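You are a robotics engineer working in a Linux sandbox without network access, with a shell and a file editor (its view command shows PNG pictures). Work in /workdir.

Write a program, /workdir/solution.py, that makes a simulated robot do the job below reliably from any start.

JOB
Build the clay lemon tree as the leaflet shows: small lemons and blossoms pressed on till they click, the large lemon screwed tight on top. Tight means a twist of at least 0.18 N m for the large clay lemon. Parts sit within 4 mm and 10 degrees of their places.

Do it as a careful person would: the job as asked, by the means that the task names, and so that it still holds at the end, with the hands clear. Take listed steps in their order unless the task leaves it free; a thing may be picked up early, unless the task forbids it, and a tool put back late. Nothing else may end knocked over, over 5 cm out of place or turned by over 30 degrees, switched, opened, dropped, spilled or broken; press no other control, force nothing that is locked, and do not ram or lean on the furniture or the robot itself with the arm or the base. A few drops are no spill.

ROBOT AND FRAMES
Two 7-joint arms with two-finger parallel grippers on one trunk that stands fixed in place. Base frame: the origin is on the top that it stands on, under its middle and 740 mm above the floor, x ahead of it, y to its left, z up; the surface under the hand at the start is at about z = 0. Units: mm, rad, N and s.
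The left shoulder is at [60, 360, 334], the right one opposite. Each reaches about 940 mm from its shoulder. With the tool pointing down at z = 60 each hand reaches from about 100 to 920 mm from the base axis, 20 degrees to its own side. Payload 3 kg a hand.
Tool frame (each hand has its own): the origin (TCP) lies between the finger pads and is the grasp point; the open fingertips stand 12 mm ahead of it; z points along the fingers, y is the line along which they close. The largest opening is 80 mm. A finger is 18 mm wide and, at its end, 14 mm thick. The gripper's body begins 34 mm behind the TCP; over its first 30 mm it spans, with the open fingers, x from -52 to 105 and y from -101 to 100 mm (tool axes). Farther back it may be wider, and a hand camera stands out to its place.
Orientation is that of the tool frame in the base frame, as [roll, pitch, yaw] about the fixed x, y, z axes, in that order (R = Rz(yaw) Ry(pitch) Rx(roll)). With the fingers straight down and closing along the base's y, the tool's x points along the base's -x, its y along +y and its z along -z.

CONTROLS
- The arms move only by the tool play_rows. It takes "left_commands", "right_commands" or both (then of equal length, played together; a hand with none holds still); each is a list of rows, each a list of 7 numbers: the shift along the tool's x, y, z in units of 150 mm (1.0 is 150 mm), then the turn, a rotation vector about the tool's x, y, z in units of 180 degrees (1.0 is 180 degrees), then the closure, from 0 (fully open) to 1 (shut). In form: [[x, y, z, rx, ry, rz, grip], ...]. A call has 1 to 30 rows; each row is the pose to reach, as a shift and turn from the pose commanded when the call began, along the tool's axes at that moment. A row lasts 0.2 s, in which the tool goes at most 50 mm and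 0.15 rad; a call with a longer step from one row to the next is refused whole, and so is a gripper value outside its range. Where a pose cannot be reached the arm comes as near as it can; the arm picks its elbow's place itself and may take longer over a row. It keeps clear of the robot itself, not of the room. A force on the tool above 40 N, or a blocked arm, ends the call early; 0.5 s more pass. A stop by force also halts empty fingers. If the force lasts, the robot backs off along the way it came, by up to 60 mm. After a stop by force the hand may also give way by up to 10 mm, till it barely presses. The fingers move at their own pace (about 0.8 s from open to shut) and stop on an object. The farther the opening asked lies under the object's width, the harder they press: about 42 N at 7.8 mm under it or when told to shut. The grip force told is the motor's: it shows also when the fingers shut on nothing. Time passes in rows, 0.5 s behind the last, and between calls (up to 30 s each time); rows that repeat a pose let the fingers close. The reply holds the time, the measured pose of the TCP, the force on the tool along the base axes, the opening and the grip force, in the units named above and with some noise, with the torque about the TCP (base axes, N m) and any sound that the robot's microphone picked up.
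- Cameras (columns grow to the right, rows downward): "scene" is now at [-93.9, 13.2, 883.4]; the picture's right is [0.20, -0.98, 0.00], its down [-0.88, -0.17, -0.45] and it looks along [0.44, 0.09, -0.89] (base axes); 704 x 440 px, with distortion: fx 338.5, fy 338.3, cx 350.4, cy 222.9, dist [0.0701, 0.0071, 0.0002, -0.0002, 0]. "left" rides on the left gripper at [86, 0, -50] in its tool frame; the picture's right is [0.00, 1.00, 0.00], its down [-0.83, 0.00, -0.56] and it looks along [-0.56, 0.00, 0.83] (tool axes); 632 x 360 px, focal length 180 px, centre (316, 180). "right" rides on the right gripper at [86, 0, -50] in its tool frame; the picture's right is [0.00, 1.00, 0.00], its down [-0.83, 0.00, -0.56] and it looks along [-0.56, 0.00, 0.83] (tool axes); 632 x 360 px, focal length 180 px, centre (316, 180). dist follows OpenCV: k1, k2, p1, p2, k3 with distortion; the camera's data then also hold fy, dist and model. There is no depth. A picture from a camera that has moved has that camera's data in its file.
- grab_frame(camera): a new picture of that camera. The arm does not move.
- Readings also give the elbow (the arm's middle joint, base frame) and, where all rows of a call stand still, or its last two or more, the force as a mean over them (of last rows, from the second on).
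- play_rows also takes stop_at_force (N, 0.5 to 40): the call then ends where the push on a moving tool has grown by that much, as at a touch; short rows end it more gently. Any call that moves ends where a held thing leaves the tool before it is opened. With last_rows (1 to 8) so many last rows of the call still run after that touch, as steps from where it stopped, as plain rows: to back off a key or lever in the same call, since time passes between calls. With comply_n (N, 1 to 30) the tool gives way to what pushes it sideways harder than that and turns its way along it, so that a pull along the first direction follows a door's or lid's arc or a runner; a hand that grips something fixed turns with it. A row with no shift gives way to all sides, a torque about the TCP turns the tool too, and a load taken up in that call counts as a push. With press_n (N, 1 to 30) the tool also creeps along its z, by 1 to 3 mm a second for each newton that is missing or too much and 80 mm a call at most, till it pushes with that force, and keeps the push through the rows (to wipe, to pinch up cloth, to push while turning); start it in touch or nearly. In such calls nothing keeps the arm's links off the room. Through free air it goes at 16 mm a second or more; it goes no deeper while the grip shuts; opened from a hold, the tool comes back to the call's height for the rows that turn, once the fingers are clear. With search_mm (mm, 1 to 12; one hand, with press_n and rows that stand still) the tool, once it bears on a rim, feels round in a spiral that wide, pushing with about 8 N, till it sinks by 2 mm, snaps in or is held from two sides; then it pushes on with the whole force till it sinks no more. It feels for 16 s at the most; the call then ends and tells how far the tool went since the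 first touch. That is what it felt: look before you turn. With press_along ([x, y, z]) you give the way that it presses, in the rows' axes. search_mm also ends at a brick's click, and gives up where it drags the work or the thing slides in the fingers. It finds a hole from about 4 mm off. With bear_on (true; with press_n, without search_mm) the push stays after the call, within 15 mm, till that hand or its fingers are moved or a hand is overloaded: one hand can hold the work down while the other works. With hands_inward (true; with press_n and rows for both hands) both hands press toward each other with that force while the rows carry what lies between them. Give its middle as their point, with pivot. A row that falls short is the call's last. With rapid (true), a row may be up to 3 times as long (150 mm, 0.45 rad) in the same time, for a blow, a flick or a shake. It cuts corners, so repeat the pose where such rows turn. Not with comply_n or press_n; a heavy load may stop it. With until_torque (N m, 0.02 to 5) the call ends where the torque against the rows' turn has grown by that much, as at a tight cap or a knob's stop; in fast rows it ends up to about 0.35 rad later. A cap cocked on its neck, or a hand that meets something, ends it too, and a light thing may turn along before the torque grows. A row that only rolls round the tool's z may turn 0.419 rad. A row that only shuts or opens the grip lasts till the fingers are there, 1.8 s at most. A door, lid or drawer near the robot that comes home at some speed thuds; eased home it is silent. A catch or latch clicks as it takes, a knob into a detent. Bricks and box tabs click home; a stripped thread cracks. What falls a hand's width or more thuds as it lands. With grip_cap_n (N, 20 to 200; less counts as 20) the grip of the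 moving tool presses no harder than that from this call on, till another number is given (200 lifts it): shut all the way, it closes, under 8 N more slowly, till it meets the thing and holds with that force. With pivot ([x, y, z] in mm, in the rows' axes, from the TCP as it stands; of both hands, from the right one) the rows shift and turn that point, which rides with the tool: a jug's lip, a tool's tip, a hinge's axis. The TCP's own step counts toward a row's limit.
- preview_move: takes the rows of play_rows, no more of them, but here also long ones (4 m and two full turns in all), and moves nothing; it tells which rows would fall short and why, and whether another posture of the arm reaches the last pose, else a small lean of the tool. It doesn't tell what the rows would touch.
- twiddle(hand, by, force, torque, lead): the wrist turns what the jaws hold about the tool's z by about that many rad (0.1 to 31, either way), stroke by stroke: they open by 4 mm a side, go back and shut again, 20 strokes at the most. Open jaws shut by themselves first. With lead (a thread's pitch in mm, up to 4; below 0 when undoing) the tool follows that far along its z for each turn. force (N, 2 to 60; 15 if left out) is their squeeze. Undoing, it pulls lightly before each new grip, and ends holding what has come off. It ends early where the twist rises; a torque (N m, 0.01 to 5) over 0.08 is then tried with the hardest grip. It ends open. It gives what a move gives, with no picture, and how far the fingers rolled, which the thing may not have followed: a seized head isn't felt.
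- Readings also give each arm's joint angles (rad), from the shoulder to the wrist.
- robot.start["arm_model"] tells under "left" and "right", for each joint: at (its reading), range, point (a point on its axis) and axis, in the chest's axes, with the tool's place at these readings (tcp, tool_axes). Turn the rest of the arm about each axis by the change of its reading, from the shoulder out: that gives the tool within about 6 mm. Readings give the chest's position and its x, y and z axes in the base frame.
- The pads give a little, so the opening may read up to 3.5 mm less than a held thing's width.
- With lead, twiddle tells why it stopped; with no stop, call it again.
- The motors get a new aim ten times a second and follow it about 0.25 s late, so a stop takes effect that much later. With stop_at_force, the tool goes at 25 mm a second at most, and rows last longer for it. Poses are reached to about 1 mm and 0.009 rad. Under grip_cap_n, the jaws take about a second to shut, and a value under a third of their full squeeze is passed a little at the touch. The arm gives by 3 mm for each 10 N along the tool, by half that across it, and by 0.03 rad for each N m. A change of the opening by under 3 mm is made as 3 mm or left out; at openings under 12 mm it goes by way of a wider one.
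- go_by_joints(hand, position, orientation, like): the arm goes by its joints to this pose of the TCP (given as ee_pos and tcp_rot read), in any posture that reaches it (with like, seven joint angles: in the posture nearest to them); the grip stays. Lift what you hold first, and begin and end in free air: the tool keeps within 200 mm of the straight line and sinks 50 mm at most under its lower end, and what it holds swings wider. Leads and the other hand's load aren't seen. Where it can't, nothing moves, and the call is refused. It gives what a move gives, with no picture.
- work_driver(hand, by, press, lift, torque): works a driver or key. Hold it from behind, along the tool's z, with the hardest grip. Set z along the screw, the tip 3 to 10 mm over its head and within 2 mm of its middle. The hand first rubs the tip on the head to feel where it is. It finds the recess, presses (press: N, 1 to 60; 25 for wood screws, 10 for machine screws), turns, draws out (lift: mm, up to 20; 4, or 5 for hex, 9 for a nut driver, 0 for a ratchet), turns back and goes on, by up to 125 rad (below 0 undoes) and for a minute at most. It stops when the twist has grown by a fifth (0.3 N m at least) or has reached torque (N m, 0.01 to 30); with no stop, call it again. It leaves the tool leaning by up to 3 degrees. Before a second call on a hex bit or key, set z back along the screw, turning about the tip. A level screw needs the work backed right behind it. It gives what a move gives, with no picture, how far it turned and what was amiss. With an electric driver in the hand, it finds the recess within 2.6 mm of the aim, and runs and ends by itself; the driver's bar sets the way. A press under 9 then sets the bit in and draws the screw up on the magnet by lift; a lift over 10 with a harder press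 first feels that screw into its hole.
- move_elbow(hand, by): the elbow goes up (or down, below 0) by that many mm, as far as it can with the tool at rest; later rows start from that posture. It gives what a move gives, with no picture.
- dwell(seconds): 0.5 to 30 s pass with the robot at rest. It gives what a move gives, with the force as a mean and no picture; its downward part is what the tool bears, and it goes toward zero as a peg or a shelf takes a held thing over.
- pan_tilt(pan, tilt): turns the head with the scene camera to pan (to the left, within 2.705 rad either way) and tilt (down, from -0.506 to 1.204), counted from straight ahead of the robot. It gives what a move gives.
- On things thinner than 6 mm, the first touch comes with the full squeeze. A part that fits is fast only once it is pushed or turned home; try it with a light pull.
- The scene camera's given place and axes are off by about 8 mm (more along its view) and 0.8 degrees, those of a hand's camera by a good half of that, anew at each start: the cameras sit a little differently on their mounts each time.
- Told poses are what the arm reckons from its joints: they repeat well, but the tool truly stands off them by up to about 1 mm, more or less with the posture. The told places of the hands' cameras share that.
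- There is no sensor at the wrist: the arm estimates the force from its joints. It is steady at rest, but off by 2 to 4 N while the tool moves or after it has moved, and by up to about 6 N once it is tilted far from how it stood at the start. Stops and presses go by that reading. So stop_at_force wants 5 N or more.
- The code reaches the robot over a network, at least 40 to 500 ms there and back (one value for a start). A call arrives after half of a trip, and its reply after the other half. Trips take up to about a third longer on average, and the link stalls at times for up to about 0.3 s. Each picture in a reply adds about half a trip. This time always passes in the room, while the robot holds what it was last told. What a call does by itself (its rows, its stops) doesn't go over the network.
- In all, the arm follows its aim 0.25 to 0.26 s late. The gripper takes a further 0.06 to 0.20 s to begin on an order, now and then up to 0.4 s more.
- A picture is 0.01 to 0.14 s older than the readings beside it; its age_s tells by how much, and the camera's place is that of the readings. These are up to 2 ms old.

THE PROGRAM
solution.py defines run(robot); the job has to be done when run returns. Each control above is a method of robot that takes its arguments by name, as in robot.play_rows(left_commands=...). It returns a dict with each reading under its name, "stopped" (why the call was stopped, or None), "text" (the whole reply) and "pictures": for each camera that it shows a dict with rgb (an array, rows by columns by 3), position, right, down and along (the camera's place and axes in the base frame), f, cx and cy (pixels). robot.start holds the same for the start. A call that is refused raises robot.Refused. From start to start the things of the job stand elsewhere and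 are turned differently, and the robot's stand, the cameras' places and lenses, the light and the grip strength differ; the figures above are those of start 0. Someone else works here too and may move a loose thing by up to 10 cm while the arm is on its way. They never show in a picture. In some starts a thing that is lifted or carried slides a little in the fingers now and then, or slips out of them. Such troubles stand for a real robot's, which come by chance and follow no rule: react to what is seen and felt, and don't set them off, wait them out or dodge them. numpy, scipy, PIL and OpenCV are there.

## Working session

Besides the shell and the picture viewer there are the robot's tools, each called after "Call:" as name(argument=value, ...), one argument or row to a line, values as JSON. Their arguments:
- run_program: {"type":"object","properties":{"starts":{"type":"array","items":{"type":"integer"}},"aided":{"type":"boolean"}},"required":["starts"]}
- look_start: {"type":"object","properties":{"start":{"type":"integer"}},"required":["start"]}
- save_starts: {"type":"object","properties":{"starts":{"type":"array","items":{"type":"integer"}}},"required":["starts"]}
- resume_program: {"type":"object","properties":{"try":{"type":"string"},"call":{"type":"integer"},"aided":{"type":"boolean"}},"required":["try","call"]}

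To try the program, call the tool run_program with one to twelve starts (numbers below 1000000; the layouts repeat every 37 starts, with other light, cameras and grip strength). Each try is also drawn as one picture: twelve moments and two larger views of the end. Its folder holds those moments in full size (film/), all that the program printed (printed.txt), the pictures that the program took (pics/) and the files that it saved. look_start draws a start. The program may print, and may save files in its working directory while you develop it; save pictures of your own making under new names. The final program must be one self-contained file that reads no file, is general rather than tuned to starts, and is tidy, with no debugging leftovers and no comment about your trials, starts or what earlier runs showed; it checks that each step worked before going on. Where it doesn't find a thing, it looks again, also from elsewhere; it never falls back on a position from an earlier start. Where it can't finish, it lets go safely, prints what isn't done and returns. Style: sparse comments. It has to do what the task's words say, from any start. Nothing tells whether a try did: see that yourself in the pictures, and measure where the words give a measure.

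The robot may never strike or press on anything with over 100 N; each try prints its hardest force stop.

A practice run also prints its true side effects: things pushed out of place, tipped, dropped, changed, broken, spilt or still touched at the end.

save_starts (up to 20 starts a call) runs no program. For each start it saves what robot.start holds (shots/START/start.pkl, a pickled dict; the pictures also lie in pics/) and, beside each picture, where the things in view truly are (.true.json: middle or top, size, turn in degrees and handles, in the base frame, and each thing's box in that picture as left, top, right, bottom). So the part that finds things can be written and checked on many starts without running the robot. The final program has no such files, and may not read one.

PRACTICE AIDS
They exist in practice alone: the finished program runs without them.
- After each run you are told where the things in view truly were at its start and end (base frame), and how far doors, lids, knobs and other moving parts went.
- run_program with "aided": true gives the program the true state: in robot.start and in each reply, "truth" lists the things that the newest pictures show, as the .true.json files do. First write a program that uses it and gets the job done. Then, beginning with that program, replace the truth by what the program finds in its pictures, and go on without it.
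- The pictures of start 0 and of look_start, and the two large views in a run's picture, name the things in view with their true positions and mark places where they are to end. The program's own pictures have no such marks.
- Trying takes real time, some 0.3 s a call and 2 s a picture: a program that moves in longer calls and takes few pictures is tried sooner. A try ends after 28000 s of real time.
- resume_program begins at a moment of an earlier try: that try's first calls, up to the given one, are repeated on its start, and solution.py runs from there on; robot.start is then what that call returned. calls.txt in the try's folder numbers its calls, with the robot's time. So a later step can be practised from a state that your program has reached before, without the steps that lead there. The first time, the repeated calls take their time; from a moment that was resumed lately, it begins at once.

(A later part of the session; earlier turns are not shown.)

```bash
cd /workdir && cat src/a_geom.py src/b_kin.py src/c_world.py
```

```text
"""Builds the clay lemon tree with two arms, guided by the hand cameras."""
import contextlib
import itertools
from dataclasses import dataclass, field, replace

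import cv2
import numpy as np
from scipy import ndimage
from scipy.optimize import least_squares
from scipy.spatial.transform import Rotation

X, Y, Z = np.eye(3)
DOWN = np.diag([-1.0, 1.0, -1.0])
deg = np.radians


class Trouble(Exception):
    """A step did not work; it may be tried again."""


# ---------------------------------------------------------------- geometry

def unit(v):
    v = np.asarray(v, float)
    return v / np.maximum(np.linalg.norm(v, axis=-1, keepdims=True), 1e-12)


def norm(v):
    return np.linalg.norm(v, axis=-1)


def turn(v):
    return Rotation.from_rotvec(v).as_matrix()


def turn_of(R):
    return Rotation.from_matrix(R).as_rotvec()


def angle(a, b):
    return np.arccos(np.clip(unit(a) @ unit(b), -1, 1))


def heading(a):
    return np.array([np.cos(a), np.sin(a), 0.0])


def swing(a, b):
    """The shortest turn that takes direction a to b."""
    n = np.cross(a, b)
    if norm(n) < 1e-9:
        n = np.cross(a, X if abs(a[0]) < 0.9 else Y)
    return turn(unit(n) * angle(a, b))


def tool_axes(yaw, lean=0.0):
    """Fingers down, the camera towards yaw + pi; a positive lean tips the wrist towards yaw."""
    return turn(Z * yaw) @ turn(Y * lean) @ DOWN


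class Pose:
    def __init__(self, p=(0, 0, 0), R=None):
        self.p = np.array(p, float)
        self.R = np.eye(3) if R is None else np.array(R, float)

    def __matmul__(self, other):
        if isinstance(other, Pose):
            return Pose(self.p + self.R @ other.p, self.R @ other.R)
        return np.asarray(other, float) @ self.R.T + self.p

    def inv(self):
        return Pose(-self.R.T @ self.p, self.R.T)

    def moved(self, shift):
        return Pose(self.p + shift, self.R)

    def turned(self, rotvec, about=None):
        about = self.p if about is None else about
        R = turn(rotvec)
        return Pose(about + R @ (self.p - about), R @ self.R)

    @property
    def axis(self):
        return self.R[:, 2]

    @property
    def yaw(self):
        return np.arctan2(self.R[1, 0], self.R[0, 0])


class View:
    """A picture with the pose of its camera (x right, y down, z along)."""

    def __init__(self, picture):
        self.rgb = np.ascontiguousarray(picture['rgb'][..., :3])
        self.f, self.centre = picture['f'], np.array([picture['cx'], picture['cy']], float) - 0.5
        if 'dist' in picture:
            K = np.array([[self.f, 0, self.centre[0]], [0, picture.get('fy', self.f), self.centre[1]], [0, 0, 1]])
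            square = K.copy()
            square[1, 1] = self.f
            self.rgb = cv2.undistort(self.rgb, K, np.array(picture['dist'], float), None, square)
        axes = np.column_stack([picture[k] for k in ('right', 'down', 'along')])
        self.told = Pose(picture['position'], Rotation.from_matrix(axes).as_matrix())
        self.smooth = cv2.GaussianBlur(self.rgb.astype(np.float32), (0, 0), 0.5)
        self.size = np.array(self.rgb.shape[1::-1])
        self.fingers, self.screens = [], []
        self.adjust(Pose(), np.ones(3))

    def adjust(self, correction, balance):
        self.pose, self.balance, self.maps = self.told @ correction, balance, {}
        self.cover = np.full(self.rgb.shape[:2], np.inf, np.float32)
        for points in self.fingers:
            self.screen(points, 0.0)
        for points in self.screens:
            self.screen(points)

    def screen(self, points, depth=None):
        """Marks what lies behind the convex body with these corners as hidden."""
        depths = self.depth(points)
        if depths.min() > 5:
            mask = np.zeros(self.cover.shape, np.uint8)
            cv2.fillConvexPoly(mask, cv2.convexHull(np.int32(np.round(self.project(points)))), 1)
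            np.minimum(self.cover, depths.mean() if depth is None else depth, self.cover, where=mask > 0)

    def depth(self, points):
        return (np.asarray(points) - self.pose.p) @ self.pose.axis

    def project(self, points):
        c = (np.asarray(points) - self.pose.p) @ self.pose.R
        return c[..., :2] / np.maximum(c[..., 2:], 1e-3) * self.f + self.centre

    def at_height(self, pixels, z):
        xy = (np.asarray(pixels, float) - self.centre) / self.f
        ray = np.concatenate([xy, np.ones_like(xy[..., :1])], -1) @ self.pose.R.T
        return self.pose.p + ray * ((z - self.pose.p[2]) / np.minimum(ray[..., 2:], -1e-3))

    def sees(self, points, pixels=None, margin=5):
        pixels = self.project(points) if pixels is None else pixels
        inside = np.all((pixels >= margin) & (pixels <= self.size - 1 - margin), -1)
        at = np.clip(pixels + 0.5, 0, self.size - 1).astype(int)
        return inside & (self.depth(points) < self.cover[at[..., 1], at[..., 0]])

# ---------------------------------------------------------------- kinematics

class Chain:
    """Forward and inverse kinematics of one arm, for many postures at once."""

    def __init__(self, model, chest):
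        self.at = np.array(model['at'])
        self.low, self.high = np.array(model['range']).T
        self.points = chest @ np.array(model['point'])
        self.axes = unit(np.array(model['axis']) @ chest.R.T)
        self.tool = chest @ Pose(model['tcp'], Rotation.from_matrix(np.array(model['tool_axes']).T).as_matrix())
        self.skew = np.array([np.cross(np.eye(3), a) for a in self.axes])

    def forward(self, q):
        """Tool places and axes, and the joints' points and axes."""
        change = np.atleast_2d(q) - self.at
        R, p = np.tile(np.eye(3), (len(change), 1, 1)), np.zeros((len(change), 3))
        points, axes = [], []
        for i, K in enumerate(self.skew):
            points.append(R @ self.points[i] + p)
            axes.append(R @ self.axes[i])
            a = change[:, i, None, None]
            R = R @ (np.eye(3) + np.sin(a) * K + (1 - np.cos(a)) * (K @ K))
            p = points[-1] - R @ self.points[i]
        return R @ self.tool.p + p, R @ self.tool.R, np.stack(points, 1), np.stack(axes, 1)

    def inverse(self, p, R, seed, steps=40):
        """Postures near the seeds that keep off the joint limits, and which of them reach their pose."""
        q = np.array(seed, float)
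        low, high = self.low + 0.06, self.high - 0.06
        for step in range(steps + 1):
            at, axes_now, points, axes = self.forward(q)
            error = np.hstack([(p - at) / 300, turn_of(R @ axes_now.transpose(0, 2, 1))])
            if step == steps:
                break
            J = np.concatenate([np.cross(axes, at[:, None] - points) / 300, axes], 2)
            inverse = J @ np.linalg.inv(J.transpose(0, 2, 1) @ J + 1e-3 * np.eye(6))
            relief = 0.4 * (np.maximum(low + 0.3 - q, 0) - np.maximum(q - high + 0.3, 0)) * (step < steps - 6)
            change = relief + np.einsum('nij,nj->ni', inverse, error - np.einsum('nij,ni->nj', J, relief))
            change *= np.minimum(1, 0.4 / np.maximum(np.abs(change).max(1, keepdims=True), 1e-9))
            q = np.clip(q + change, low, high)
        return q, norm(error) < 3e-3

    def slack(self, q):
        return np.minimum(q - self.low, self.high - q).min(-1)


# ---------------------------------------------------------------- room and clearances

BOARD_TOP, POT_HALF, POT_TOP, ROD_TOP = 9.0, 55.0, 60.0, 200.0
CORNERS = np.array(list(itertools.product((-1, 1), repeat=3)))
NO_BALLS = np.zeros((0, 4))


def balls(points, radius):
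    points = np.reshape(points, (-1, 3))
    return np.column_stack([points, np.broadcast_to(radius, len(points))])


def chain_of_balls(a, b, radius, spacing=None):
    count = int(np.ceil(norm(np.subtract(b, a)) / (spacing or radius))) + 1
    return balls(np.linspace(a, b, count), radius)


def place_balls(pose, local):
    return balls(pose @ local[:, :3], local[:, 3])


def ball_corners(ball):
    return ball[:3] + ball[3] * unit([c for c in itertools.product((-1, 0, 1), repeat=3) if any(c)])


def box_distance(points, half):
    d = np.abs(points) - half
    return norm(np.maximum(d, 0)) + np.minimum(d.max(-1), 0)


def hand_boxes(gap):
    """Middles, half sizes and roundings of boxes that cover a hand, in its tool frame."""
    boxes = [(-20, 20, -101, 101, -52, -34, 2), (-26, 26, -101, 101, -77, -48, 2), (-32, 32, -101, 101, -104, -72, 6),
             (-53, -26, -17, 17, -85, -47, 0), (75, 113, -15, 15, -87, -47, 12), (28, 58, -6, 6, -104, -78, 5),
             (52, 84, -6, 6, -92, -64, 5), (-11, 11, -gap / 2, gap / 2, -36, -28, 1), (-30, 30, -92, 92, -148, -100, 15), (-50, 50, -50, 50, -305, -92, 40)]
    for inner, outer, back, front, wide in ((0, 14.5, -9, 12, 9), (4, 21, -18, -7, 10), (8, 28, -36, -16, 11)):
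        boxes += [(-wide, wide, gap / 2 + inner, gap / 2 + outer, back, front, 1),
                  (-wide, wide, -gap / 2 - outer, -gap / 2 - inner, back, front, 1)]
    boxes = np.array(boxes, float)
    low, high, rounding = boxes[:, 0:6:2], boxes[:, 1:6:2], boxes[:, 6]
    return (low + high) / 2, (high - low) / 2 - rounding[:, None], rounding


def box_gaps(p, R, gap, obstacles):
    """Least distance between the hand at each pose and the balls."""
    middles, halves, rounding = hand_boxes(gap)
    least = np.full(len(p), 1e3)
    local = np.einsum('nmi,nij->nmj', obstacles[None, :, :3] - p[:, None], R)
    near = box_distance(local - (30, 0, -140), (90, 105, 165)) - obstacles[:, 3] < 30
    poses, which = np.nonzero(near)
    d = box_distance(local[poses, which][:, None] - middles, halves) - rounding
    np.minimum.at(least, poses, d.min(1) - obstacles[which, 3])
    return least


class Room:
    """What stands still: the tiled top with its near left corner, the walls, the leaflet, the boards and the pot."""

    def __init__(self):
        self.corner = np.array([-150.0, 650.0, 0.0])
        self.boards = []
        self.pot = None

    def floor(self, points):
        """Height of the table or of a board under these points."""
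        z = np.zeros(np.shape(points)[:-1])
        for board in self.boards:
            z[np.all(np.abs(board.pose.inv() @ points)[..., :2] < board.shape.half[:2], -1)] = BOARD_TOP
        return z

    def wall_distance(self, points):
        x, y, z = np.moveaxis(points - self.corner, -1, 0)
        window = np.hypot(np.maximum(757 - x, 0), np.maximum(195 - z, 0))
        leaflet = np.maximum.reduce([(585 - x) * 0.86 + z * 0.51, z - 270, -822 - y, y + 360])
        counter = np.maximum(-40 - y, z - 150)
        shelf = np.maximum.reduce([-80 - y, 500 - x, 330 - z])
        door = np.hypot(np.maximum(x + 90, 0), np.maximum(y + 1100, 0))
        return np.minimum.reduce([778 - x, y + 1182, window, leaflet, counter, shelf, door])

    def distance(self, points):
        d = np.minimum(self.wall_distance(points), points[..., 2])
        for board in self.boards:
            d = np.minimum(d, box_distance(board.pose.inv() @ points, board.shape.half))
        if self.pot:
            d = np.minimum(d, box_distance(self.pot.pose.inv() @ points, (POT_HALF, POT_HALF, POT_TOP)))
        return d

    def edges(self):
        """Balls along the rod, the pegs and the edges that could reach between the corners of the hand."""
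        leaflet = [chain_of_balls(self.corner + (585, y, 0), self.corner + (740, y, 262), 8, 12) for y in (-816, -366)]
        return np.vstack(leaflet + [part.balls for part in self.boards + [self.pot] if part])

    def hand_gaps(self, p, R, gap, obstacles, load=NO_BALLS):
        """Least distance of the hand, and of its load, from the room and the obstacles at each pose."""
        middles, halves, rounding = hand_boxes(gap)
        corners = balls(middles[:, None] + CORNERS * halves[:, None], np.repeat(rounding, 8))
        corners = np.vstack([corners, load])
        points = np.einsum('nij,mj->nmi', R, corners[:, :3]) + p[:, None]
        least = np.minimum((self.distance(points) - corners[:, 3]).min(1), box_gaps(p, R, gap, obstacles))
        if len(load):
            least = np.minimum(least, ball_gaps(points[:, -len(load):], load[:, 3], obstacles))
        return least


def ball_gaps(points, radii, obstacles):
    """Least distance between each set of balls and the obstacles."""
    low, high = points.min((0, 1)) - radii.max() - 40, points.max((0, 1)) + radii.max() + 40
    obstacles = obstacles[np.all((obstacles[:, :3] + obstacles[:, 3:] > low) & (obstacles[:, :3] - obstacles[:, 3:] < high), 1)]
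    if not len(obstacles):
        return np.full(len(points), 1e3)
    squares = (points ** 2).sum(-1)[..., None] + (obstacles[:, :3] ** 2).sum(-1) - 2 * points @ obstacles[:, :3].T
    return (np.sqrt(np.maximum(squares, 0)) - radii[:, None] - obstacles[:, 3]).min((1, 2))


LINK_RADII = np.array([58] * 4 + [64] * 3 + [58] * 3 + [60, 58] + [42, 38] + [56, 54])
FOREARM = 12


def link_points(points, axes, side):
    """Middles of balls that cover the shoulder, the upper arm, the elbow, the forearm and the wrist."""
    shoulder, bend, elbow, wrist = points[:, 1], points[:, 2], points[:, 3], points[:, 5]
    upper = [shoulder + axes[:, 1] * k for k in (-72, -30, 30, 72)] + [shoulder + (bend - shoulder) * k for k in (0.35, 0.6, 0.85)]
    root = wrist - axes[:, 4] * np.einsum('ni,ni->n', wrist - elbow, axes[:, 4])[:, None]
    fore = [root + (wrist - root) * k - axes[:, 5] * side * out for k, out in ((0.2, 0), (0.42, 8), (0.62, 50), (0.8, 82), (1, 0), (1, 76))]
    return np.stack(upper + [elbow + axes[:, 3] * k for k in (-54, 0, 54)] + fore, 1)
```

```bash
cd /workdir && cat src/d_arm.py src/e_calib.py
```

```text
# ---------------------------------------------------------------- an arm

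OPEN = 80.0
REST = np.array([0, -0.7, 0, 1.85, 0, 1.95, -0.4])


class Arm:
    def __init__(self, rig, name):
        self.rig, self.name = rig, name
        start = rig.robot.start
        self.chain = Chain(start['arm_model'][name], Pose(start['chest position'], np.array(start['chest axes']).T))
        self.shoulder = self.chain.points[0]
        self.side = np.sign(self.shoulder[1])
        self.closure = 1 - min(self.gap / OPEN, 1) if self.gap < 78 else 0.0
        self.correction, self.balance = Pose(), np.ones(3)
        self.mount = self.pose.inv() @ View(start['pictures'][name]).told
        self.held, self.width, self.heard = None, 0.0, ''
        self.failed = []
        self.column = self.column_balls()
        self.resting = self.body(REST)

    def reading(self, key):
        return self.rig.state[f'{self.name}_{key}']

    @property
    def pose(self):
        return Pose(self.reading('ee_pos'), Rotation.from_euler('xyz', self.reading('tcp_rot')).as_matrix())

    @property
    def q(self):
        return np.array(self.reading('joint angles'))

    @property
    def gap(self):
        return self.reading('finger_gap')

    @property
    def other(self):
        return self.rig.arms[self.rig.arms[0] is self]

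    @property
    def load(self):
        return self.held.balls if self.held else NO_BALLS

    @property
    def parked(self):
        return np.abs(self.q - REST).max() < 0.2

    def shuns(self, tool):
        return any(norm(tool.p - t.p) < 15 and norm(turn_of(tool.R @ t.R.T)) < 0.35 for t in self.failed)

    def look(self):
        self.still()
        view = View(self.rig.robot.grab_frame(camera=self.name)['pictures'][self.name])
        view.fingers = hand_screens(self.pose, self.gap)
        view.screens = [ball_corners(ball) for arm in self.rig.arms for ball in arm.links()]
        if self.rig.room.pot:
            view.screens.append(self.rig.room.pot.pose @ POT_BODY)
        view.adjust(self.correction, self.balance)
        return view

    def aim(self, target, distance, yaw, lean):
        """The tool pose from which the camera sees the target in the middle of its picture."""
        R = tool_axes(yaw, lean)
        return Pose(target - R @ (self.mount.p + self.mount.axis * distance), R)

    # clearances

    def column_balls(self):
        """Balls that cover what the hand must keep off on the robot's own stand."""
        foot = self.shoulder * (X + Y)
        plate = [foot + (x, y, 15) for x in (-35, -85) for y in (-30, 30)]
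        return np.vstack([chain_of_balls(foot + Z * 130, self.shoulder, 60, 25), chain_of_balls(foot + Z * 10, foot + Z * 90, 96, 20), balls(plate, 96),
                          chain_of_balls((15, 0, 20), (15, 0, 70), 55, 25), chain_of_balls((-10, 0, 90), (-60, 0, 800), 42, 35),
                          balls((-90, 0, 880), 110)])

    def links(self, q=None):
        points, axes = self.chain.forward(self.q if q is None else q)[2:]
        stand = chain_of_balls(self.shoulder * (X + Y) + Z * 20, self.shoulder, 62, 45)
        return np.vstack([balls(link_points(points, axes, self.side)[0], LINK_RADII), stand])

    def body(self, q):
        p, R = self.chain.forward(q)[:2]
        hand = [(0, y, -75, 48) for y in (-70, 0, 70)] + [(0, y, -10, 30) for y in (-35, 35)] + [(92, 0, -67, 25)]
        hand += [(0, 0, z, 55) for z in (-130, -190, -250)]
        return np.vstack([self.links(q), self.column, place_balls(Pose(p[0], R[0]), np.array(hand))])

    def link_gaps(self, q, obstacles):
        """Least distance of the arm's links from the room, the obstacles and the robot itself."""
        p, R, points, axes = self.chain.forward(q)
        links = link_points(points, axes, self.side)
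        least = np.minimum((self.rig.room.distance(links) - LINK_RADII).min(1), ball_gaps(links, LINK_RADII, obstacles))
        least = np.minimum(least, ball_gaps(links, LINK_RADII, self.other.resting) - 10)
        return np.minimum(least, ball_gaps(links[:, FOREARM:], LINK_RADII[FOREARM:], self.column) - 5)

    def hand_gaps(self, p, R, gap, obstacles, load=NO_BALLS):
        robot = np.vstack([self.column, self.other.resting]) + (0, 0, 0, 4)
        return self.rig.room.hand_gaps(p, R, gap, np.vstack([obstacles, robot]), load)

    def gaps(self, q, obstacles):
        p, R = self.chain.forward(q)[:2]
        return np.minimum(self.hand_gaps(p, R, self.gap, obstacles, self.load), self.link_gaps(q, obstacles))

    def postures(self, ways, obstacles):
        """For each way, a list of tool poses, the best posture at its first pose and that posture's cost."""
        p, R = np.array([[t.p for t in way] for way in ways]), np.array([[t.R for t in way] for way in ways])
        bearing = -self.side * np.arctan2(*(p[:, 0] - self.shoulder).T[1::-1])
        swivels = [(s, r) for s in (-1.5, -0.7, 0, 0.7, 1.5) for r in (-2.7, -0.8, 1.1)]
        seeds = np.array([[self.q] + [(b + s, -0.3, -s * 0.8, 2.3, 0, 1.1, r) for s, r in swivels] for b in bearing])
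        q = np.clip(seeds.reshape(-1, 7), self.chain.low + 0.1, self.chain.high - 0.1)
        cost, first = np.zeros(len(q)), None
        for k in range(p.shape[1]):
            before = q
            q, reached = self.chain.inverse(np.repeat(p[:, k], seeds.shape[1], 0), np.repeat(R[:, k], seeds.shape[1], 0),
                                            q, 12 if k else 40)
            first = first if k else q
            cost[~reached | (k > 0) & (np.abs(q - before).max(1) > 1.0)] = np.inf
            live = np.isfinite(cost)
            if not live.any():
                break
            room = self.link_gaps(q[live], obstacles)
            strain = 12 * np.maximum(0.4 - self.chain.slack(q[live]), 0) + 0.06 * np.maximum(50 - room, 0)
            strain += 6 * np.maximum(0.3 - np.abs(q[live, 5] - np.pi), 0) + 4 * np.maximum(0.9 - q[live, 3], 0)
            cost[live] = np.where(room < 12, np.inf, np.maximum(cost[live], strain))
        cost += 0.15 * norm((first - self.q) * (1, 1, 1, 1, 1, 1, 0.5)) + 0.3 * np.abs(first[:, 2]) + 0.2 * np.abs(first[:, 4])
        cost, first = cost.reshape(len(ways), -1), first.reshape(len(ways), -1, 7)
        best = cost.argmin(1)
        return first[np.arange(len(ways)), best], cost.min(1)

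    # moves

    def rows(self, target, step=45.0):
        now = self.pose
        shift, spin = now.R.T @ (target.p - now.p), turn_of(now.R.T @ target.R)
        count = int(max(1, np.ceil(norm(shift) / step), np.ceil(norm(spin) / 0.14)))
        return [[*(shift * k / count / 150).tolist(), *(spin * k / count / np.pi).tolist(), self.closure] for k in range(1, count + 1)]

    def call(self, control, **arguments):
        reply = self.rig.call(control, **arguments)
        self.heard += reply['text']
        return reply

    def play(self, rows, **options):
        return self.call('play_rows', **{self.name + '_commands': rows}, **options)

    def still(self, count=1, **options):
        return self.play([[0, 0, 0, 0, 0, 0, self.closure]] * count, **options)

    def line(self, target, step=45.0, within=2.5, **options):
        """Goes straight to the target; tells why it was stopped, if it was."""
        for _ in range(4):
            stopped = self.play(self.rows(target, step)[:30], **options)['stopped']
            if stopped or norm(self.pose.p - target.p) < within:
                return stopped
        if norm(self.pose.p - target.p) > 2.5:
            raise Trouble(f'the {self.name} arm fell short')

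    def push(self, direction, force, rows, **options):
        return self.still(rows, press_n=force, press_along=(self.pose.R.T @ direction).tolist(), **options)

    def can_follow(self, target):
        rows = self.rows(target, max(10.0, norm(target.p - self.pose.p) / 29))
        return 'fall short' not in self.rig.robot.preview_move(**{self.name + '_commands': rows[:30]})['text']

    def set_gap(self, gap, **options):
        self.closure = float(np.clip(1 - gap / OPEN, 0, 1))
        return self.still(**options)

    def route(self, goal, obstacles):
        """Postures from here to the goal, joined by free straight lines of the joints."""
        start = self.q
        ends = self.gaps(np.array([start, goal]), obstacles)

        def free(a, b):
            q = np.linspace(a, b, int(np.abs(b - a).max() / 0.05) + 3)
            away = np.minimum(ends[0] + 40 * np.abs(q - start).max(1), ends[1] + 40 * np.abs(q - goal).max(1))
            wanted = np.minimum(22, away - 3)
            return all(np.all(self.gaps(q[part], obstacles) > wanted[part]) for part in (np.s_[2::5], np.s_[:]))

        def raised(q, lift):
            p, R = self.chain.forward(q)[:2]
            inward = unit((330 - p[0, 0], self.side * 150 - p[0, 1], 0)) * lift * 0.3
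            return self.chain.inverse(p + Z * lift + inward, R, [q], 12)[0][0]

        if free(start, goal):
            return [goal]
        middle = (start + goal) / 2
        ways = [[raised(middle, lift)] for lift in (60, 130)]
        for lift in (70, 140, 220):
            up, down = raised(start, lift), raised(goal, lift)
            ways += [[up], [down], [up, down], [up, raised((up + down) / 2, 80), down]]
        random = np.random.default_rng(0)
        for spread in np.linspace(0.2, 0.9, 60):
            via = np.clip((up + down) / 2 + random.normal(0, spread, 7), self.chain.low + 0.2, self.chain.high - 0.2)
            ways += [[via], [up, via, down]]
        for way in ways:
            if np.all(self.gaps(np.array(way), obstacles) > 22) and all(map(free, [start] + way, way + [goal])):
                return way + [goal]
        raise Trouble(f'no free way for the {self.name} arm')

    def swing_to(self, q, target=None, splits=2):
        p, R = self.chain.forward(q)[:2]
        target = target or Pose(p[0], R[0])
        try:
            reply = self.rig.call('go_by_joints', hand=self.name, position=target.p.tolist(), like=q.tolist(),
                                  orientation=Rotation.from_matrix(target.R).as_euler('xyz').tolist())
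        except self.rig.robot.Refused as refusal:
            if not splits:
                raise Trouble(f'move refused: {refusal}')
            self.swing_to((self.q + q) / 2, None, splits - 1)
            return self.swing_to(q, target, splits - 1)
        if reply['stopped']:
            raise Trouble(f'move stopped: {reply["stopped"]}')

    def travel(self, target, q=None):
        """Parks the other arm and goes to the target by a free way."""
        self.other.park()
        obstacles = self.rig.obstacles()
        if q is None:
            (q,), (cost,) = self.postures([[target]], obstacles)
            if not np.isfinite(cost):
                raise Trouble(f'the {self.name} arm cannot reach {target.p.round()}')
        way = self.route(q, obstacles)
        for via in way[:-1]:
            self.swing_to(via)
        self.swing_to(q, target)

    def park(self):
        if not self.parked:
            for via in self.route(REST, self.rig.obstacles()):
                self.swing_to(via)

    def approach(self, option):
        """Goes to the option's approach pose; an option that the arm cannot follow is not chosen again."""
        try:
            self.travel(option.above, option.q)
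            if not self.can_follow(option.tool):
                raise Trouble(f'the {self.name} arm cannot go in that way')
        except Trouble:
            self.failed.append(option.tool)
            raise

# ---------------------------------------------------------------- hand cameras

def hand_screens(tool, gap):
    """Corners of the parts of a hand that stand in its own camera's picture."""
    middles, halves, rounding = hand_boxes(gap)
    fingers = [middles[i] + CORNERS * (halves[i] + rounding[i] + 0.4) for i in range(-6, 0)]
    return [tool @ corners for corners in fingers + [brick((0, -101, -40), (20, 101, -33))]]


def features(view):
    grey = cv2.cvtColor(view.rgb, cv2.COLOR_RGB2GRAY)
    grey = cv2.normalize(cv2.GaussianBlur(grey, (0, 0), 0.5), None, 0, 255, cv2.NORM_MINMAX)
    sift = cv2.SIFT_create(1500, contrastThreshold=0.015, enable_precise_upscale=True)
    points, looks = sift.detectAndCompute(grey, cv2.erode(np.uint8(view.cover > 0), np.ones((21, 21), np.uint8)))
    if looks is None or len(points) < 2:
        return np.zeros((0, 2)), None
    return np.array([k.pt for k in points]), np.sqrt(looks / looks.sum(1, keepdims=True))


def calibrate(views):
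    """How the camera truly sits on its mount, from the same spots seen in several pictures."""
    found = [features(v) for v in views]
    first, second, rays = [], [], []
    for i, j in itertools.combinations([k for k, f in enumerate(found) if f[1] is not None], 2):
        for best, rival in cv2.BFMatcher().knnMatch(found[i][1], found[j][1], k=2):
            if best.distance < 0.8 * rival.distance:
                first.append(i)
                second.append(j)
                rays.append([(*(found[k][0][n] - views[k].centre) / views[k].f, 1) for k, n in ((i, best.queryIdx), (j, best.trainIdx))])
    if len(rays) < 60:
        raise Trouble('too few spots to calibrate the camera')
    first, second, rays = np.array(first), np.array(second), np.array(rays)
    spread = np.concatenate([[0.01] * 3, [5.0] * 3, np.tile([0.0008] * 3 + [0.35] * 3, len(views))])

    def misses(x):
        shifts = (x * spread).reshape(-1, 6)
        mount, *own = [Pose(s[3:], turn(s[:3])) for s in shifts]
        poses = [v.told @ mount @ o for v, o in zip(views, own)]
        p, R = np.array([c.p for c in poses]), np.array([c.R for c in poses])
        a, b = np.einsum('nij,nj->ni', R[first], rays[:, 0]), np.einsum('nij,nj->ni', R[second], rays[:, 1])
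        base = p[second] - p[first]
        slope_a = np.einsum('nij,ni->nj', R[first], np.cross(b, base))[:, :2]
        slope_b = np.einsum('nij,ni->nj', R[second], np.cross(base, a))[:, :2]
        return (a * np.cross(b, base)).sum(1) / np.hypot(norm(slope_a), norm(slope_b)) * views[0].f

    x = np.zeros(len(spread))
    for gate in (10, 6, 3, 1.5, 1, 0.8, 0.8):
        miss = misses(x)
        weight = (np.abs(miss) < 2 * gate) / np.sqrt(1 + (3 * miss / gate) ** 2) / max(gate / 2, 0.6)
        J = np.column_stack([(misses(x + d) - miss) / 0.01 for d in np.eye(len(x)) * 0.01]) * weight[:, None]
        x -= np.linalg.solve(J.T @ J + np.eye(len(x)), J.T @ (miss * weight) + x)
    agreeing = np.abs(misses(x)) < 0.8
    doubt = np.sqrt(np.diag(np.linalg.inv(J.T @ J + np.eye(len(x))))) * spread
    if agreeing.sum() < 50:
        raise Trouble('the pictures do not agree on the camera')
    shift = (x * spread)[:6]
    return Pose(shift[3:], turn(shift[:3])), doubt[3:6].max()
```

```bash
cd /workdir && cat src/f_shapes.py src/g_fit.py src/h_plan.py
```

```text
# ---------------------------------------------------------------- the parts' shapes

def lathe(profile, at=(0, 0, 0), sides=24):
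    a = np.arange(sides) * 2 * np.pi / sides
    return np.array([(r * np.cos(t), r * np.sin(t), z) for r, z in profile for t in a]) + at


def oval(radius, half_length, middle, low, high, rings=15):
    z = middle - half_length * np.cos(np.linspace(*np.arccos(np.clip((middle - np.array([low, high])) / half_length, -1, 1)), rings))
    return lathe(zip(radius * np.sqrt(np.maximum(1 - ((z - middle) / half_length) ** 2, 0)), z), sides=32)


def brick(low, high):
    return np.array(list(itertools.product(*zip(low, high))), float)


def spun(points, a):
    return np.asarray(points, float) @ turn(Z * a).T


@dataclass(eq=False)
class Shape:
    """A part in its own frame: the origin is the mouth of its hole, z is its axis."""
    name: str
    pieces: list
    balls: np.ndarray
    waist: float = 0.0
    width: float = 0.0
    height: float = 0.0
    tilts: tuple = (0,)
    pegs: list = field(default_factory=list)

    def __post_init__(self):
        self.points = np.vstack([points for _, points in self.pieces])
        self.half = np.abs(self.points).max(0)


def lemon_shape(name, width, length, waist, height, nub, hole):
    pieces = [('yellow', oval(width / 2, length / 2, waist, 0, waist + length / 2)),
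              ('yellow', lathe([(nub * 1.2, height - nub * 1.6), (nub * 0.85, height - nub * 0.6), (nub * 0.4, height)], sides=12)),
              ('dark', lathe([(hole, 0)], sides=12))]
    cover = np.vstack([balls(Z * waist, width / 2), balls([Z * (waist + k * length / 6) for k in (-1, 1)], width * 0.43),
                       balls(Z * (height - nub), nub)])
    return Shape(name, pieces, cover, waist, width, height, (0, 88))


def trunk_shape(name, height):
    rims = balls(lathe([(8, 3), (8, height - 3)], sides=8), 3.5)
    return Shape(name, [('brown', lathe([(10.7, 0), (10.7, height)]))],
                 np.vstack([chain_of_balls(Z * 10.5, Z * max(height - 10.5, 10.5), 11, 5), rims]), height / 2, 22, height, (0, 90))


def blossom_shape(socket=7.4, neck=11.9, top=20.9, reach=15.2, lobe=5.3, eye=3.9):
    pieces = [('green', lathe([(socket - 1, 0), (socket, 1.5), (socket, neck)])),
              ('white', lathe([(socket, neck), (10, top - 1.5), (10, top)])), ('yellow', oval(eye, 3.0, top, top, top + 2.9, 4))]
    petals = [heading(k * 2 * np.pi / 5) * (reach - lobe) for k in range(5)]
    pieces += [('white', np.vstack([lathe([(lobe, top - 1.5), (lobe, top)], at, 12), lathe([(socket / 2, neck)], unit(at) * socket / 2, 6)]))
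               for at in petals]
    cover = np.vstack([balls(Z * 7, 7.5), balls(Z * 15, 8), balls(np.add(petals, Z * 18), 5)])
    return Shape('blossom', pieces, cover, top - 1.5, 28, 21, (0, 68, 180))


def branch_shape(name, arms, leaves, leaf, hub=(12.6, 18.0), cup=(8.1, 9.0), twig=(3.3, 6.3)):
    """Arms: colour, bearing, radius, peg radius and peg top. Leaf: root, tip, half width and height."""
    pieces, cover, pegs = [('brown', lathe([(hub[0], 0), hub]))], [balls(lathe([(7, 9)], sides=6), 8)], []
    for colour, bearing, radius, thick, top in arms:
        at = heading(bearing) * radius
        pieces += [('brown', spun(brick((hub[0], -twig[0], 1), (radius - cup[0], twig[0], twig[1])), bearing)),
                   (colour, lathe([(cup[0], 0), cup], at)),
                   (colour, lathe([(thick, cup[1]), (thick, top - 1.5), (thick - 1, top)], at, 12))]
        cover += [chain_of_balls(unit(at) * 16 + Z * 4, at + Z * 4, 4, 8), balls(at + Z * 4, 8.5), balls(at + Z * (top - 3), 3.5)]
        pegs.append((colour, at + Z * cup[1]))
    root, tip, half, z = leaf
    along = np.linspace(0, 1, 13)
    blade = np.array([(root + (tip - root) * k, side * half * np.sin(np.pi * k ** 0.85) ** 0.85, z) for k in along for side in (-1, 1)])
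    for bearing in leaves:
        pieces.append(('green', spun(blade, bearing)))
        cover.append(balls(spun(np.vstack([blade[2:-1], blade[4:-4:2] * (1, 0, 1)]), bearing), 2.5))
    return Shape(name, pieces, np.vstack(cover), hub[1] - 4, 2 * hub[0], hub[1], pegs=pegs)


def pot_shape(rim=53.7, skirt=51.5, soil=45.9, rod=3.9, shoulder=183.5, tip=2.7, top=POT_TOP):
    pieces = [('blue', brick((-rim, -rim, skirt), (rim, rim, top))), ('soil', brick((-soil, -soil, top), (soil, soil, top + 0.2))),
              ('steel', brick((-rod, -rod, top), (rod, rod, shoulder))),
              ('steel', lathe([(tip, shoulder + 3), (tip, ROD_TOP - 1), (tip - 1, ROD_TOP)], sides=12))]
    corners = [np.array([a * (rim - 3), b * (rim - 3), top - 4]) for a, b in ((1, 1), (1, -1), (-1, -1), (-1, 1))]
    cover = [chain_of_balls(corner, end, 5, 8) for i, corner in enumerate(corners) for end in (corners[i - 1], corner * (X + Y))]
    cover += [chain_of_balls(Z * top, Z * (shoulder - 3), 5.7), chain_of_balls(Z * shoulder, Z * (ROD_TOP - 3), 3.5)]
    return Shape('pot', pieces, np.vstack(cover))


def board_shape(half, pegs, thick):
    """The origin lies on the table; pegs are given from the middle."""
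    cover = np.vstack([chain_of_balls((x, y, BOARD_TOP + 2), (x, y, BOARD_TOP + 8), thick) for x, y in pegs])
    return Shape('board', [('wood', brick((-half[0], -half[1], 0), (*half, BOARD_TOP)))], cover)


QUARTERS = np.arange(4) * np.pi / 2
LEMON = lemon_shape('small lemon', 31, 42.2, 19.3, 43.6, 5.2, 4.4)
BIG_LEMON = lemon_shape('large lemon', 42, 56.5, 27.6, 60, 7.4, 3.8)
LONG_TRUNK, SHORT_TRUNK = trunk_shape('long trunk piece', 36), trunk_shape('short trunk piece', 18)
BLOSSOM = blossom_shape()
BIG_BRANCH = branch_shape('large branch', [('white', a, 74, 2.5, 20) for a in QUARTERS] + [('yellow', a + np.pi / 4, 70, 3.5, 20) for a in QUARTERS],
                          (np.arange(8) + 0.5) * np.pi / 4, (24.2, 92.6, 11.8, 2.7))
SMALL_BRANCH = branch_shape('small branch', [('yellow', a, 46, 3.5, 20) for a in QUARTERS], QUARTERS + np.pi / 4, (11.2, 65, 13, 2.9))
POT = pot_shape()
POT_BODY = brick((-48, -48, 0), (48, 48, 50))
BOARDS = [board_shape((144.5, 120), [(-112.5, y) for y in (87, 29, -29, -87)], 4.0),
          board_shape((144.5, 129), [(x, y) for x in (-116.5, -58.5, -0.5, 57.5) for y in (86, 28, -30, -88) if x < -50 or y > 0], 3.0)]
KIT = {BIG_BRANCH: 1, SMALL_BRANCH: 1, BIG_LEMON: 1, LEMON: 8, BLOSSOM: 4, LONG_TRUNK: 2, SHORT_TRUNK: 1}


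@dataclass(eq=False)
class Part:
    shape: Shape
    pose: Pose
    score: float = 0.0
    seat: tuple = (None, None)

    @property
    def centre(self):
        return self.pose @ (Z * self.shape.waist)

    @property
    def balls(self):
        return place_balls(self.pose, self.shape.balls)

    @property
    def tilt(self):
        return angle(self.pose.axis, Z)


# ---------------------------------------------------------------- fitting shapes to outlines

def ramp(x, low, high):
    return np.clip((x - low) / (high - low), 0, 1)


def colour_map(view, colour):
    """How much each pixel looks like the named colour, from 0 to 1."""
    if colour not in view.maps:
        image = cv2.GaussianBlur(view.rgb.astype(np.float32), (0, 0), 0.6) * view.balance.astype(np.float32)
        r, g, b = np.moveaxis(image, -1, 0)
        warm, tint = (r - g) / (g + 12), (g - b) / (g + 12)
        around = cv2.resize(cv2.medianBlur(cv2.dilate(view.rgb[::4, ::4, 1], np.ones((5, 5))), 9), g.shape[::-1])
        light = g / (around + 5.0)
        view.maps[colour] = np.float32({
            'yellow': lambda: ramp(tint, 0.30, 0.52) * ramp(warm, -0.12, -0.02) * ramp(warm, 0.5, 0.38) * ramp(g, 15, 35),
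            'green': lambda: ramp(-warm, 0.04, 0.18) * ramp(tint, -0.04, 0.06),
            'blue': lambda: ramp((b - r) / (b + 12), 0.15, 0.38),
            'brown': lambda: ramp(warm - 0.6 * tint, 0.0, 0.1) * ramp(light, 0.85, 0.6),
            'soil': lambda: ramp((b - r) / (b + 12), 0.3, 0.05),
            'wood': lambda: ramp(tint + warm, 0.1, 0.22) * ramp(tint, 0.5, 0.36) * ramp(light, 0.35, 0.55),
            'white': lambda: ramp(np.abs(tint + 0.03) + np.abs(warm), 0.26, 0.1) * ramp(light, 0.4, 0.95),
            'bright': lambda: ramp(np.abs(tint + 0.03) + np.abs(warm), 0.3, 0.16) * ramp(b / view.balance[2] / (cv2.medianBlur(view.rgb[..., 2], 41) + 3.0), 1.05, 1.2),
            'steel': lambda: ramp(np.abs(tint) + np.abs(warm), 0.3, 0.12),
            'dark': lambda: ramp(light, 0.8, 0.3),
        }[colour]())
    return view.maps[colour]


def sample(image, pixels):
    return cv2.remap(image, np.float32(pixels), None, cv2.INTER_LINEAR, borderMode=cv2.BORDER_REPLICATE)


def outline(shape, pose, view, others=()):
    """Points of the shape, in its own frame, where its outline can be seen, with their normals and colours."""
    drawn = [(colour, local, pose @ local) for colour, local in shape.pieces]
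    drawn += [(colour, None, other.pose @ local) for other in others for colour, local in other.shape.pieces]
    colours = np.array([colour for colour, _, _ in drawn] + [''])
    nearness = np.array([-norm(world.mean(0) - view.pose.p) for _, _, world in drawn] + [-np.inf])
    canvas = np.full(view.rgb.shape[:2], -1, np.int16)
    found = []
    for index in np.argsort(nearness[:-1]):
        _, local, world = drawn[index]
        if view.depth(world).min() < 15:
            continue
        pixels = view.project(world)
        hull = cv2.convexHull(np.float32(pixels), returnPoints=False)[:, 0]
        cv2.fillConvexPoly(canvas, np.int32(np.round(np.clip(pixels[hull], -4e3, 4e3) * 8)), int(index), shift=3)
        if local is not None:
            ring = np.append(hull, hull[0])
            sides = np.diff(pixels[ring], axis=0)
            length = np.concatenate([[0], np.cumsum(norm(sides))])
            at = np.linspace(0, length[-1], int(np.clip(length[-1] / 1.5, 8, 240)), endpoint=False)
            k = np.searchsorted(length, at, 'right') - 1
            part = ((at - length[k]) / (length[k + 1] - length[k]))[:, None]
            found.append((local[ring[k]] * (1 - part) + local[ring[k + 1]] * part, unit(sides[k, ::-1] * (1, -1)), np.full(len(k), index)))
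    if not found:
        return np.zeros((0, 3)), np.zeros((0, 2)), colours[:0]
    points, normals, owner = map(np.concatenate, zip(*found))
    pixels = view.project(pose @ points)
    keep = view.sees(pose @ points, pixels)
    points, normals, owner, pixels = points[keep], normals[keep], owner[keep], pixels[keep]
    inner, outer = (np.round(pixels + normals * step).astype(int)[:, ::-1].T for step in (-0.8, 1.8))
    within, beyond = canvas[tuple(inner)], canvas[tuple(outer)]
    keep = ((colours[within] == colours[owner]) | (nearness[within] < nearness[owner])) & (colours[beyond] != colours[owner])
    keep &= nearness[beyond] < nearness[owner] + 6
    return points[keep], normals[keep], colours[owner[keep]]


def find_edges(view, pixels, normals, colours, reach):
    """How far along its normal each outline point finds an edge of its colour, and how clear that edge is."""
    steps = np.arange(-reach - 2, reach + 2.01, 0.5)
    lines = pixels[:, None] + normals[:, None] * steps[:, None]
    rgb = sample(view.smooth, lines)
    slope = norm(rgb[:, 2:] - rgb[:, :-2]) / (rgb.mean((1, 2))[:, None] + 30)
    like = np.zeros(lines.shape[:2])
    for colour in set(colours):
        like[colours == colour] = sample(colour_map(view, colour), lines[colours == colour])
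    inner, outer = like[:, 1:-7], like[:, 7:-1]
    loose = np.isin(colours, ('white', 'steel'))[:, None]
    fall = np.where(loose, inner * (1 - 0.6 * outer), inner - outer)
    here = slope[:, 3:-3]
    peak = (here >= slope[:, 2:-4]) & (here >= slope[:, 4:-2])
    strength = peak * np.maximum(fall, 0) * np.sqrt(np.minimum(here / 0.25, 2.5)) * ramp(here, 0.025, 0.07)
    best = np.argmax(strength * np.exp(-0.4 * (steps[4:-4] / reach) ** 2), 1)
    rows = np.arange(len(best))
    a, b, c = (slope[rows, best + k] for k in (2, 3, 4))
    shift = steps[4:-4][best] + 0.25 * np.clip((c - a) / np.maximum(2 * b - a - c, 1e-6), -1, 1)
    return shift, ramp(strength[rows, best], 0.05, 0.4)


def fit(part, views, shift, tilt, spin=1.0, reach=(5, 3, 1.5), others=()):
    """The part, moved till its outline lies on the edges in the views, with a score from 0 to 1.

    It is expected within about that shift (mm, by axis), tilt and spin (rad); edges are sought within the reach (mm).
    Each view may be off by a little, as the arm's own reckoning is.
    """
    shape, pose = part.shape, part.pose
    centre = Z * shape.waist
    scales = np.array([view.f / max(view.depth(part.centre), 30) for view in views])
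    offsets = np.zeros((len(views), 2))
    stiffness = np.diag(np.concatenate([np.full(6, 0.02), np.full(offsets.size, 8.0 if len(views) > 1 else 1e6)]))

    def strain(at):
        twist = part.pose.R.T @ turn_of(at.R @ part.pose.R.T)
        return np.concatenate([(at @ centre - part.centre) / shift, twist / (tilt, tilt, spin)])

    def pixels_of(at, points, k):
        return views[k].project(at @ points) + offsets[k] * scales[k]

    def misses(at):
        return np.concatenate([(pixels_of(at, points, k) * normals).sum(1) - edge for k, points, normals, edge, *_ in seen])

    def nudged(step):
        return pose.turned(step[:3] / 30, pose @ centre).moved(step[3:6])

    for distance in reach:
        seen = []
        for k, view in enumerate(views):
            points, normals, colours = outline(shape, pose, view, others)
            if len(points):
                pixels, width = pixels_of(pose, points, k), np.clip(np.round(distance * scales[k]), 2, 24)
                found, weight = find_edges(view, pixels, normals, colours, width)
                sway = np.zeros((len(points), offsets.size))
                sway[:, 2 * k:2 * k + 2] = normals * scales[k]
                seen.append((k, points, normals, (pixels * normals).sum(1) + found, weight, np.full(len(found), width), sway))
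        if not seen:
            return Part(shape, pose)
        weight, width, sway = (np.concatenate([s[k] for s in seen]) for k in (4, 5, 6))
        miss, off = misses(pose), strain(pose)
        trials = [nudged(step) for step in np.eye(6) * 0.05]
        J = np.column_stack([(misses(t) - miss) / 0.05 for t in trials] + [sway])
        K = np.column_stack([(strain(t) - off) / 0.05 for t in trials] + [np.zeros((6, offsets.size))])
        pull = K.T @ off + stiffness @ np.append(np.zeros(6), offsets)
        step = np.zeros(len(pull))
        for tolerance in (0.8, 0.45, 0.25, 0.25):
            trust = weight / (1 + ((miss + J @ step) / (width * tolerance)) ** 2) ** 2
            step = -np.linalg.solve(J.T * trust @ J + K.T @ K + stiffness, J.T * trust @ miss + pull)
        pose = nudged(step)
        offsets += step[6:].reshape(-1, 2)
    return Part(shape, pose, float(np.sum(weight * np.exp(-0.5 * (misses(pose) / 0.7) ** 2)) / (len(weight) + 10)))


# ---------------------------------------------------------------- choosing grasps

@dataclass
class Goal:
    """Where a part is let go; it comes in along the way and may be spun about its axis by any of the spins."""
    pose: Pose
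    way: np.ndarray
    spins: np.ndarray
    cost: float = 0.0
    peg: int = None


@dataclass
class Option:
    """A tool pose, the way in from its approach pose, and the posture for that approach."""
    cost: float
    tool: Pose = None
    way: np.ndarray = None
    gap: float = 0.0
    part: Part = None
    goal: Goal = None
    width: float = 0.0
    arm: Arm = None
    q: np.ndarray = None

    @property
    def above(self):
        return self.tool.moved(-self.way)


NOTHING = Option(np.inf)
SPINS = np.arange(24) * np.pi / 12
LEANS = deg([0, 15, -15, 30, -30, 45, -45, 60, -60, 75, -75, 90, -90])
ALL_LEANS = deg(np.arange(-165, 181, 15))
SOCKET = 15.0


def best_option(arm, candidates, obstacles, load=NO_BALLS, limit=np.inf):
    """The cheapest of the candidates that leaves the hand and the arm clear all the way in."""
    candidates = [c for c in candidates if c.cost < limit and not arm.shuns(c.tool)]
    for gap in {c.gap for c in candidates}:
        group = [c for c in candidates if c.gap == gap]
        p, R, way = (np.array(values) for values in zip(*[(c.tool.p, c.tool.R, c.way) for c in group]))
        least = np.full(len(group), 1e3)
        for share in (0, 0.2, 0.4, 0.7, 1):
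            live = least > 1
            if live.any():
                room = arm.hand_gaps(p[live] - way[live] * share, R[live], gap, obstacles, load if share == 1 else NO_BALLS)
                least[live] = np.minimum(least[live], room)
        for c, room in zip(group, least):
            c.cost = c.cost + 0.06 * max(8 - room, 0) ** 2 if room > 1 else np.inf
    queue = sorted(candidates, key=lambda c: c.cost)
    best = NOTHING
    while queue and queue[0].cost + 0.7 < min(best.cost, limit):
        batch, queue = [c for c in queue[:16] if c.cost < limit], queue[16:]
        for c, q, cost in zip(batch, *arm.postures([[c.above, c.tool] for c in batch], obstacles)):
            if c.cost + cost < min(best.cost, limit):
                best = replace(c, cost=c.cost + cost, arm=arm, q=q)
    return best


def level_frame(pose):
    """The same axis and origin, spun so that y is level."""
    across = np.cross(Z, pose.axis)
    y = unit(across) if norm(across) > 0.05 else unit(Y - pose.axis * pose.axis[1])
    return Pose(pose.p, np.column_stack([np.cross(y, pose.axis), y, pose.axis]))


def grasps(part, lean, spin=0.0):
    """Ways to take the part with the tool leaning that much from its axis."""
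    shape, height, width = part.shape, part.shape.waist, part.shape.width
    frames, spins = [level_frame(part.pose)], SPINS
    if shape.pegs:
        frames, spins, height = [part.pose], QUARTERS + spin, 8 + 12 * np.cos(lean) + 9 * abs(np.sin(lean))
    elif shape is BLOSSOM and np.cos(lean) < -0.3:
        height, width = 1.0, SOCKET
    elif shape is BLOSSOM:
        frames, spins = [part.pose], np.arange(10) * np.pi / 5 + spin
    elif shape in (LONG_TRUNK, SHORT_TRUNK):
        frames.append(frames[0] @ Pose(Z * shape.height, DOWN))
    found = []
    for frame, about in itertools.product(frames, spins):
        R = frame.R @ tool_axes(about, lean)
        if R[2, 2] > -0.4 or abs(R[2, 1]) > 0.55:
            continue
        way = -50 * unit(Z - R[:, 1] * R[2, 1])
        for back, margin in itertools.product((0,) if shape.pegs else (0, 3, 6), (16, 8)):
            cost = 6 * abs(R[2, 1]) + 0.25 * back + (margin < 16)
            tool = Pose(frame @ (Z * height) - R[:, 2] * back, R)
            found.append(Option(cost, tool, way, width + margin, replace(part, pose=frame), width=width))
    return found


def placings(held, goals, gap):
    """Tool poses that bring the held part to the goals."""
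    found = []
    for goal in goals:
        for spin in goal.spins:
            pose = goal.pose @ Pose(R=turn(Z * spin))
            tool = pose @ held.pose.inv()
            if tool.R[2, 2] < 0.3 and abs(tool.R[2, 1]) < 0.35:
                found.append(Option(goal.cost + 3 * abs(tool.R[2, 1]), tool, goal.way, gap, replace(held, pose=pose), goal))
    return found


def plan_transfer(arms, part, goals, obstacles, toll, leans=LEANS):
    """The best grasp from which the same arm can bring the part to one of the goals."""
    spins = deg(np.arange(0, 90, 15)) if part.shape.pegs else deg([0, 18]) if part.shape is BLOSSOM else [0.0]
    tolls = [(toll * abs(lean) + 0.2 * (lean < 0) + 2.5 * (part.shape is BLOSSOM and spin > 0), lean, spin) for lean in leans for spin in spins]
    around = np.vstack([obstacles, part.balls - (0, 0, 0, 4)])
    best = NOTHING
    for cost, lean, spin in sorted(tolls):
        for arm in sorted(arms, key=lambda a: norm(a.shoulder - part.centre)):
            pick = best_option(arm, grasps(part, lean, spin), around, limit=best.cost - cost - 2)
            if pick is not NOTHING:
                held = replace(part, pose=pick.tool.inv() @ pick.part.pose)
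                place = best_option(arm, placings(held, goals, pick.width + 8), obstacles, held.balls, best.cost - cost - pick.cost - 0.5)
                if place is not NOTHING:
                    best = replace(pick, cost=cost + pick.cost + place.cost)
    return best


def plan_view(arms, target, obstacles, earlier=()):
    """A close view of the target with a free line of sight, from a side not used in the earlier views."""
    sights = obstacles[norm(obstacles[:, :3] - target) > 30]
    best = NOTHING
    for arm in sorted(arms, key=lambda a: a.parked):
        candidates = []
        for distance, lean, yaw in itertools.product((150, 200, 270), deg([0, 25]), SPINS[::2]):
            tool = arm.aim(target, distance, yaw, lean)
            eye = tool @ arm.mount.p
            line = np.linspace(target, eye, 16)[None, 2:]
            cost = (distance - 150) / 30 + lean + arm.parked + 0.4 * np.clip(16 - ball_gaps(line, np.zeros(14), sights)[0], 0, 20)
            cost += sum(8 * max(0.9 - angle(eye - target, view.pose.p - target), 0) for view in earlier)
            candidates.append(Option(cost, tool, np.zeros(3), arm.gap))
        option = best_option(arm, candidates, obstacles + (0, 0, 0, 15), limit=best.cost)
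        best = option if option.cost < best.cost else best
    return best
```

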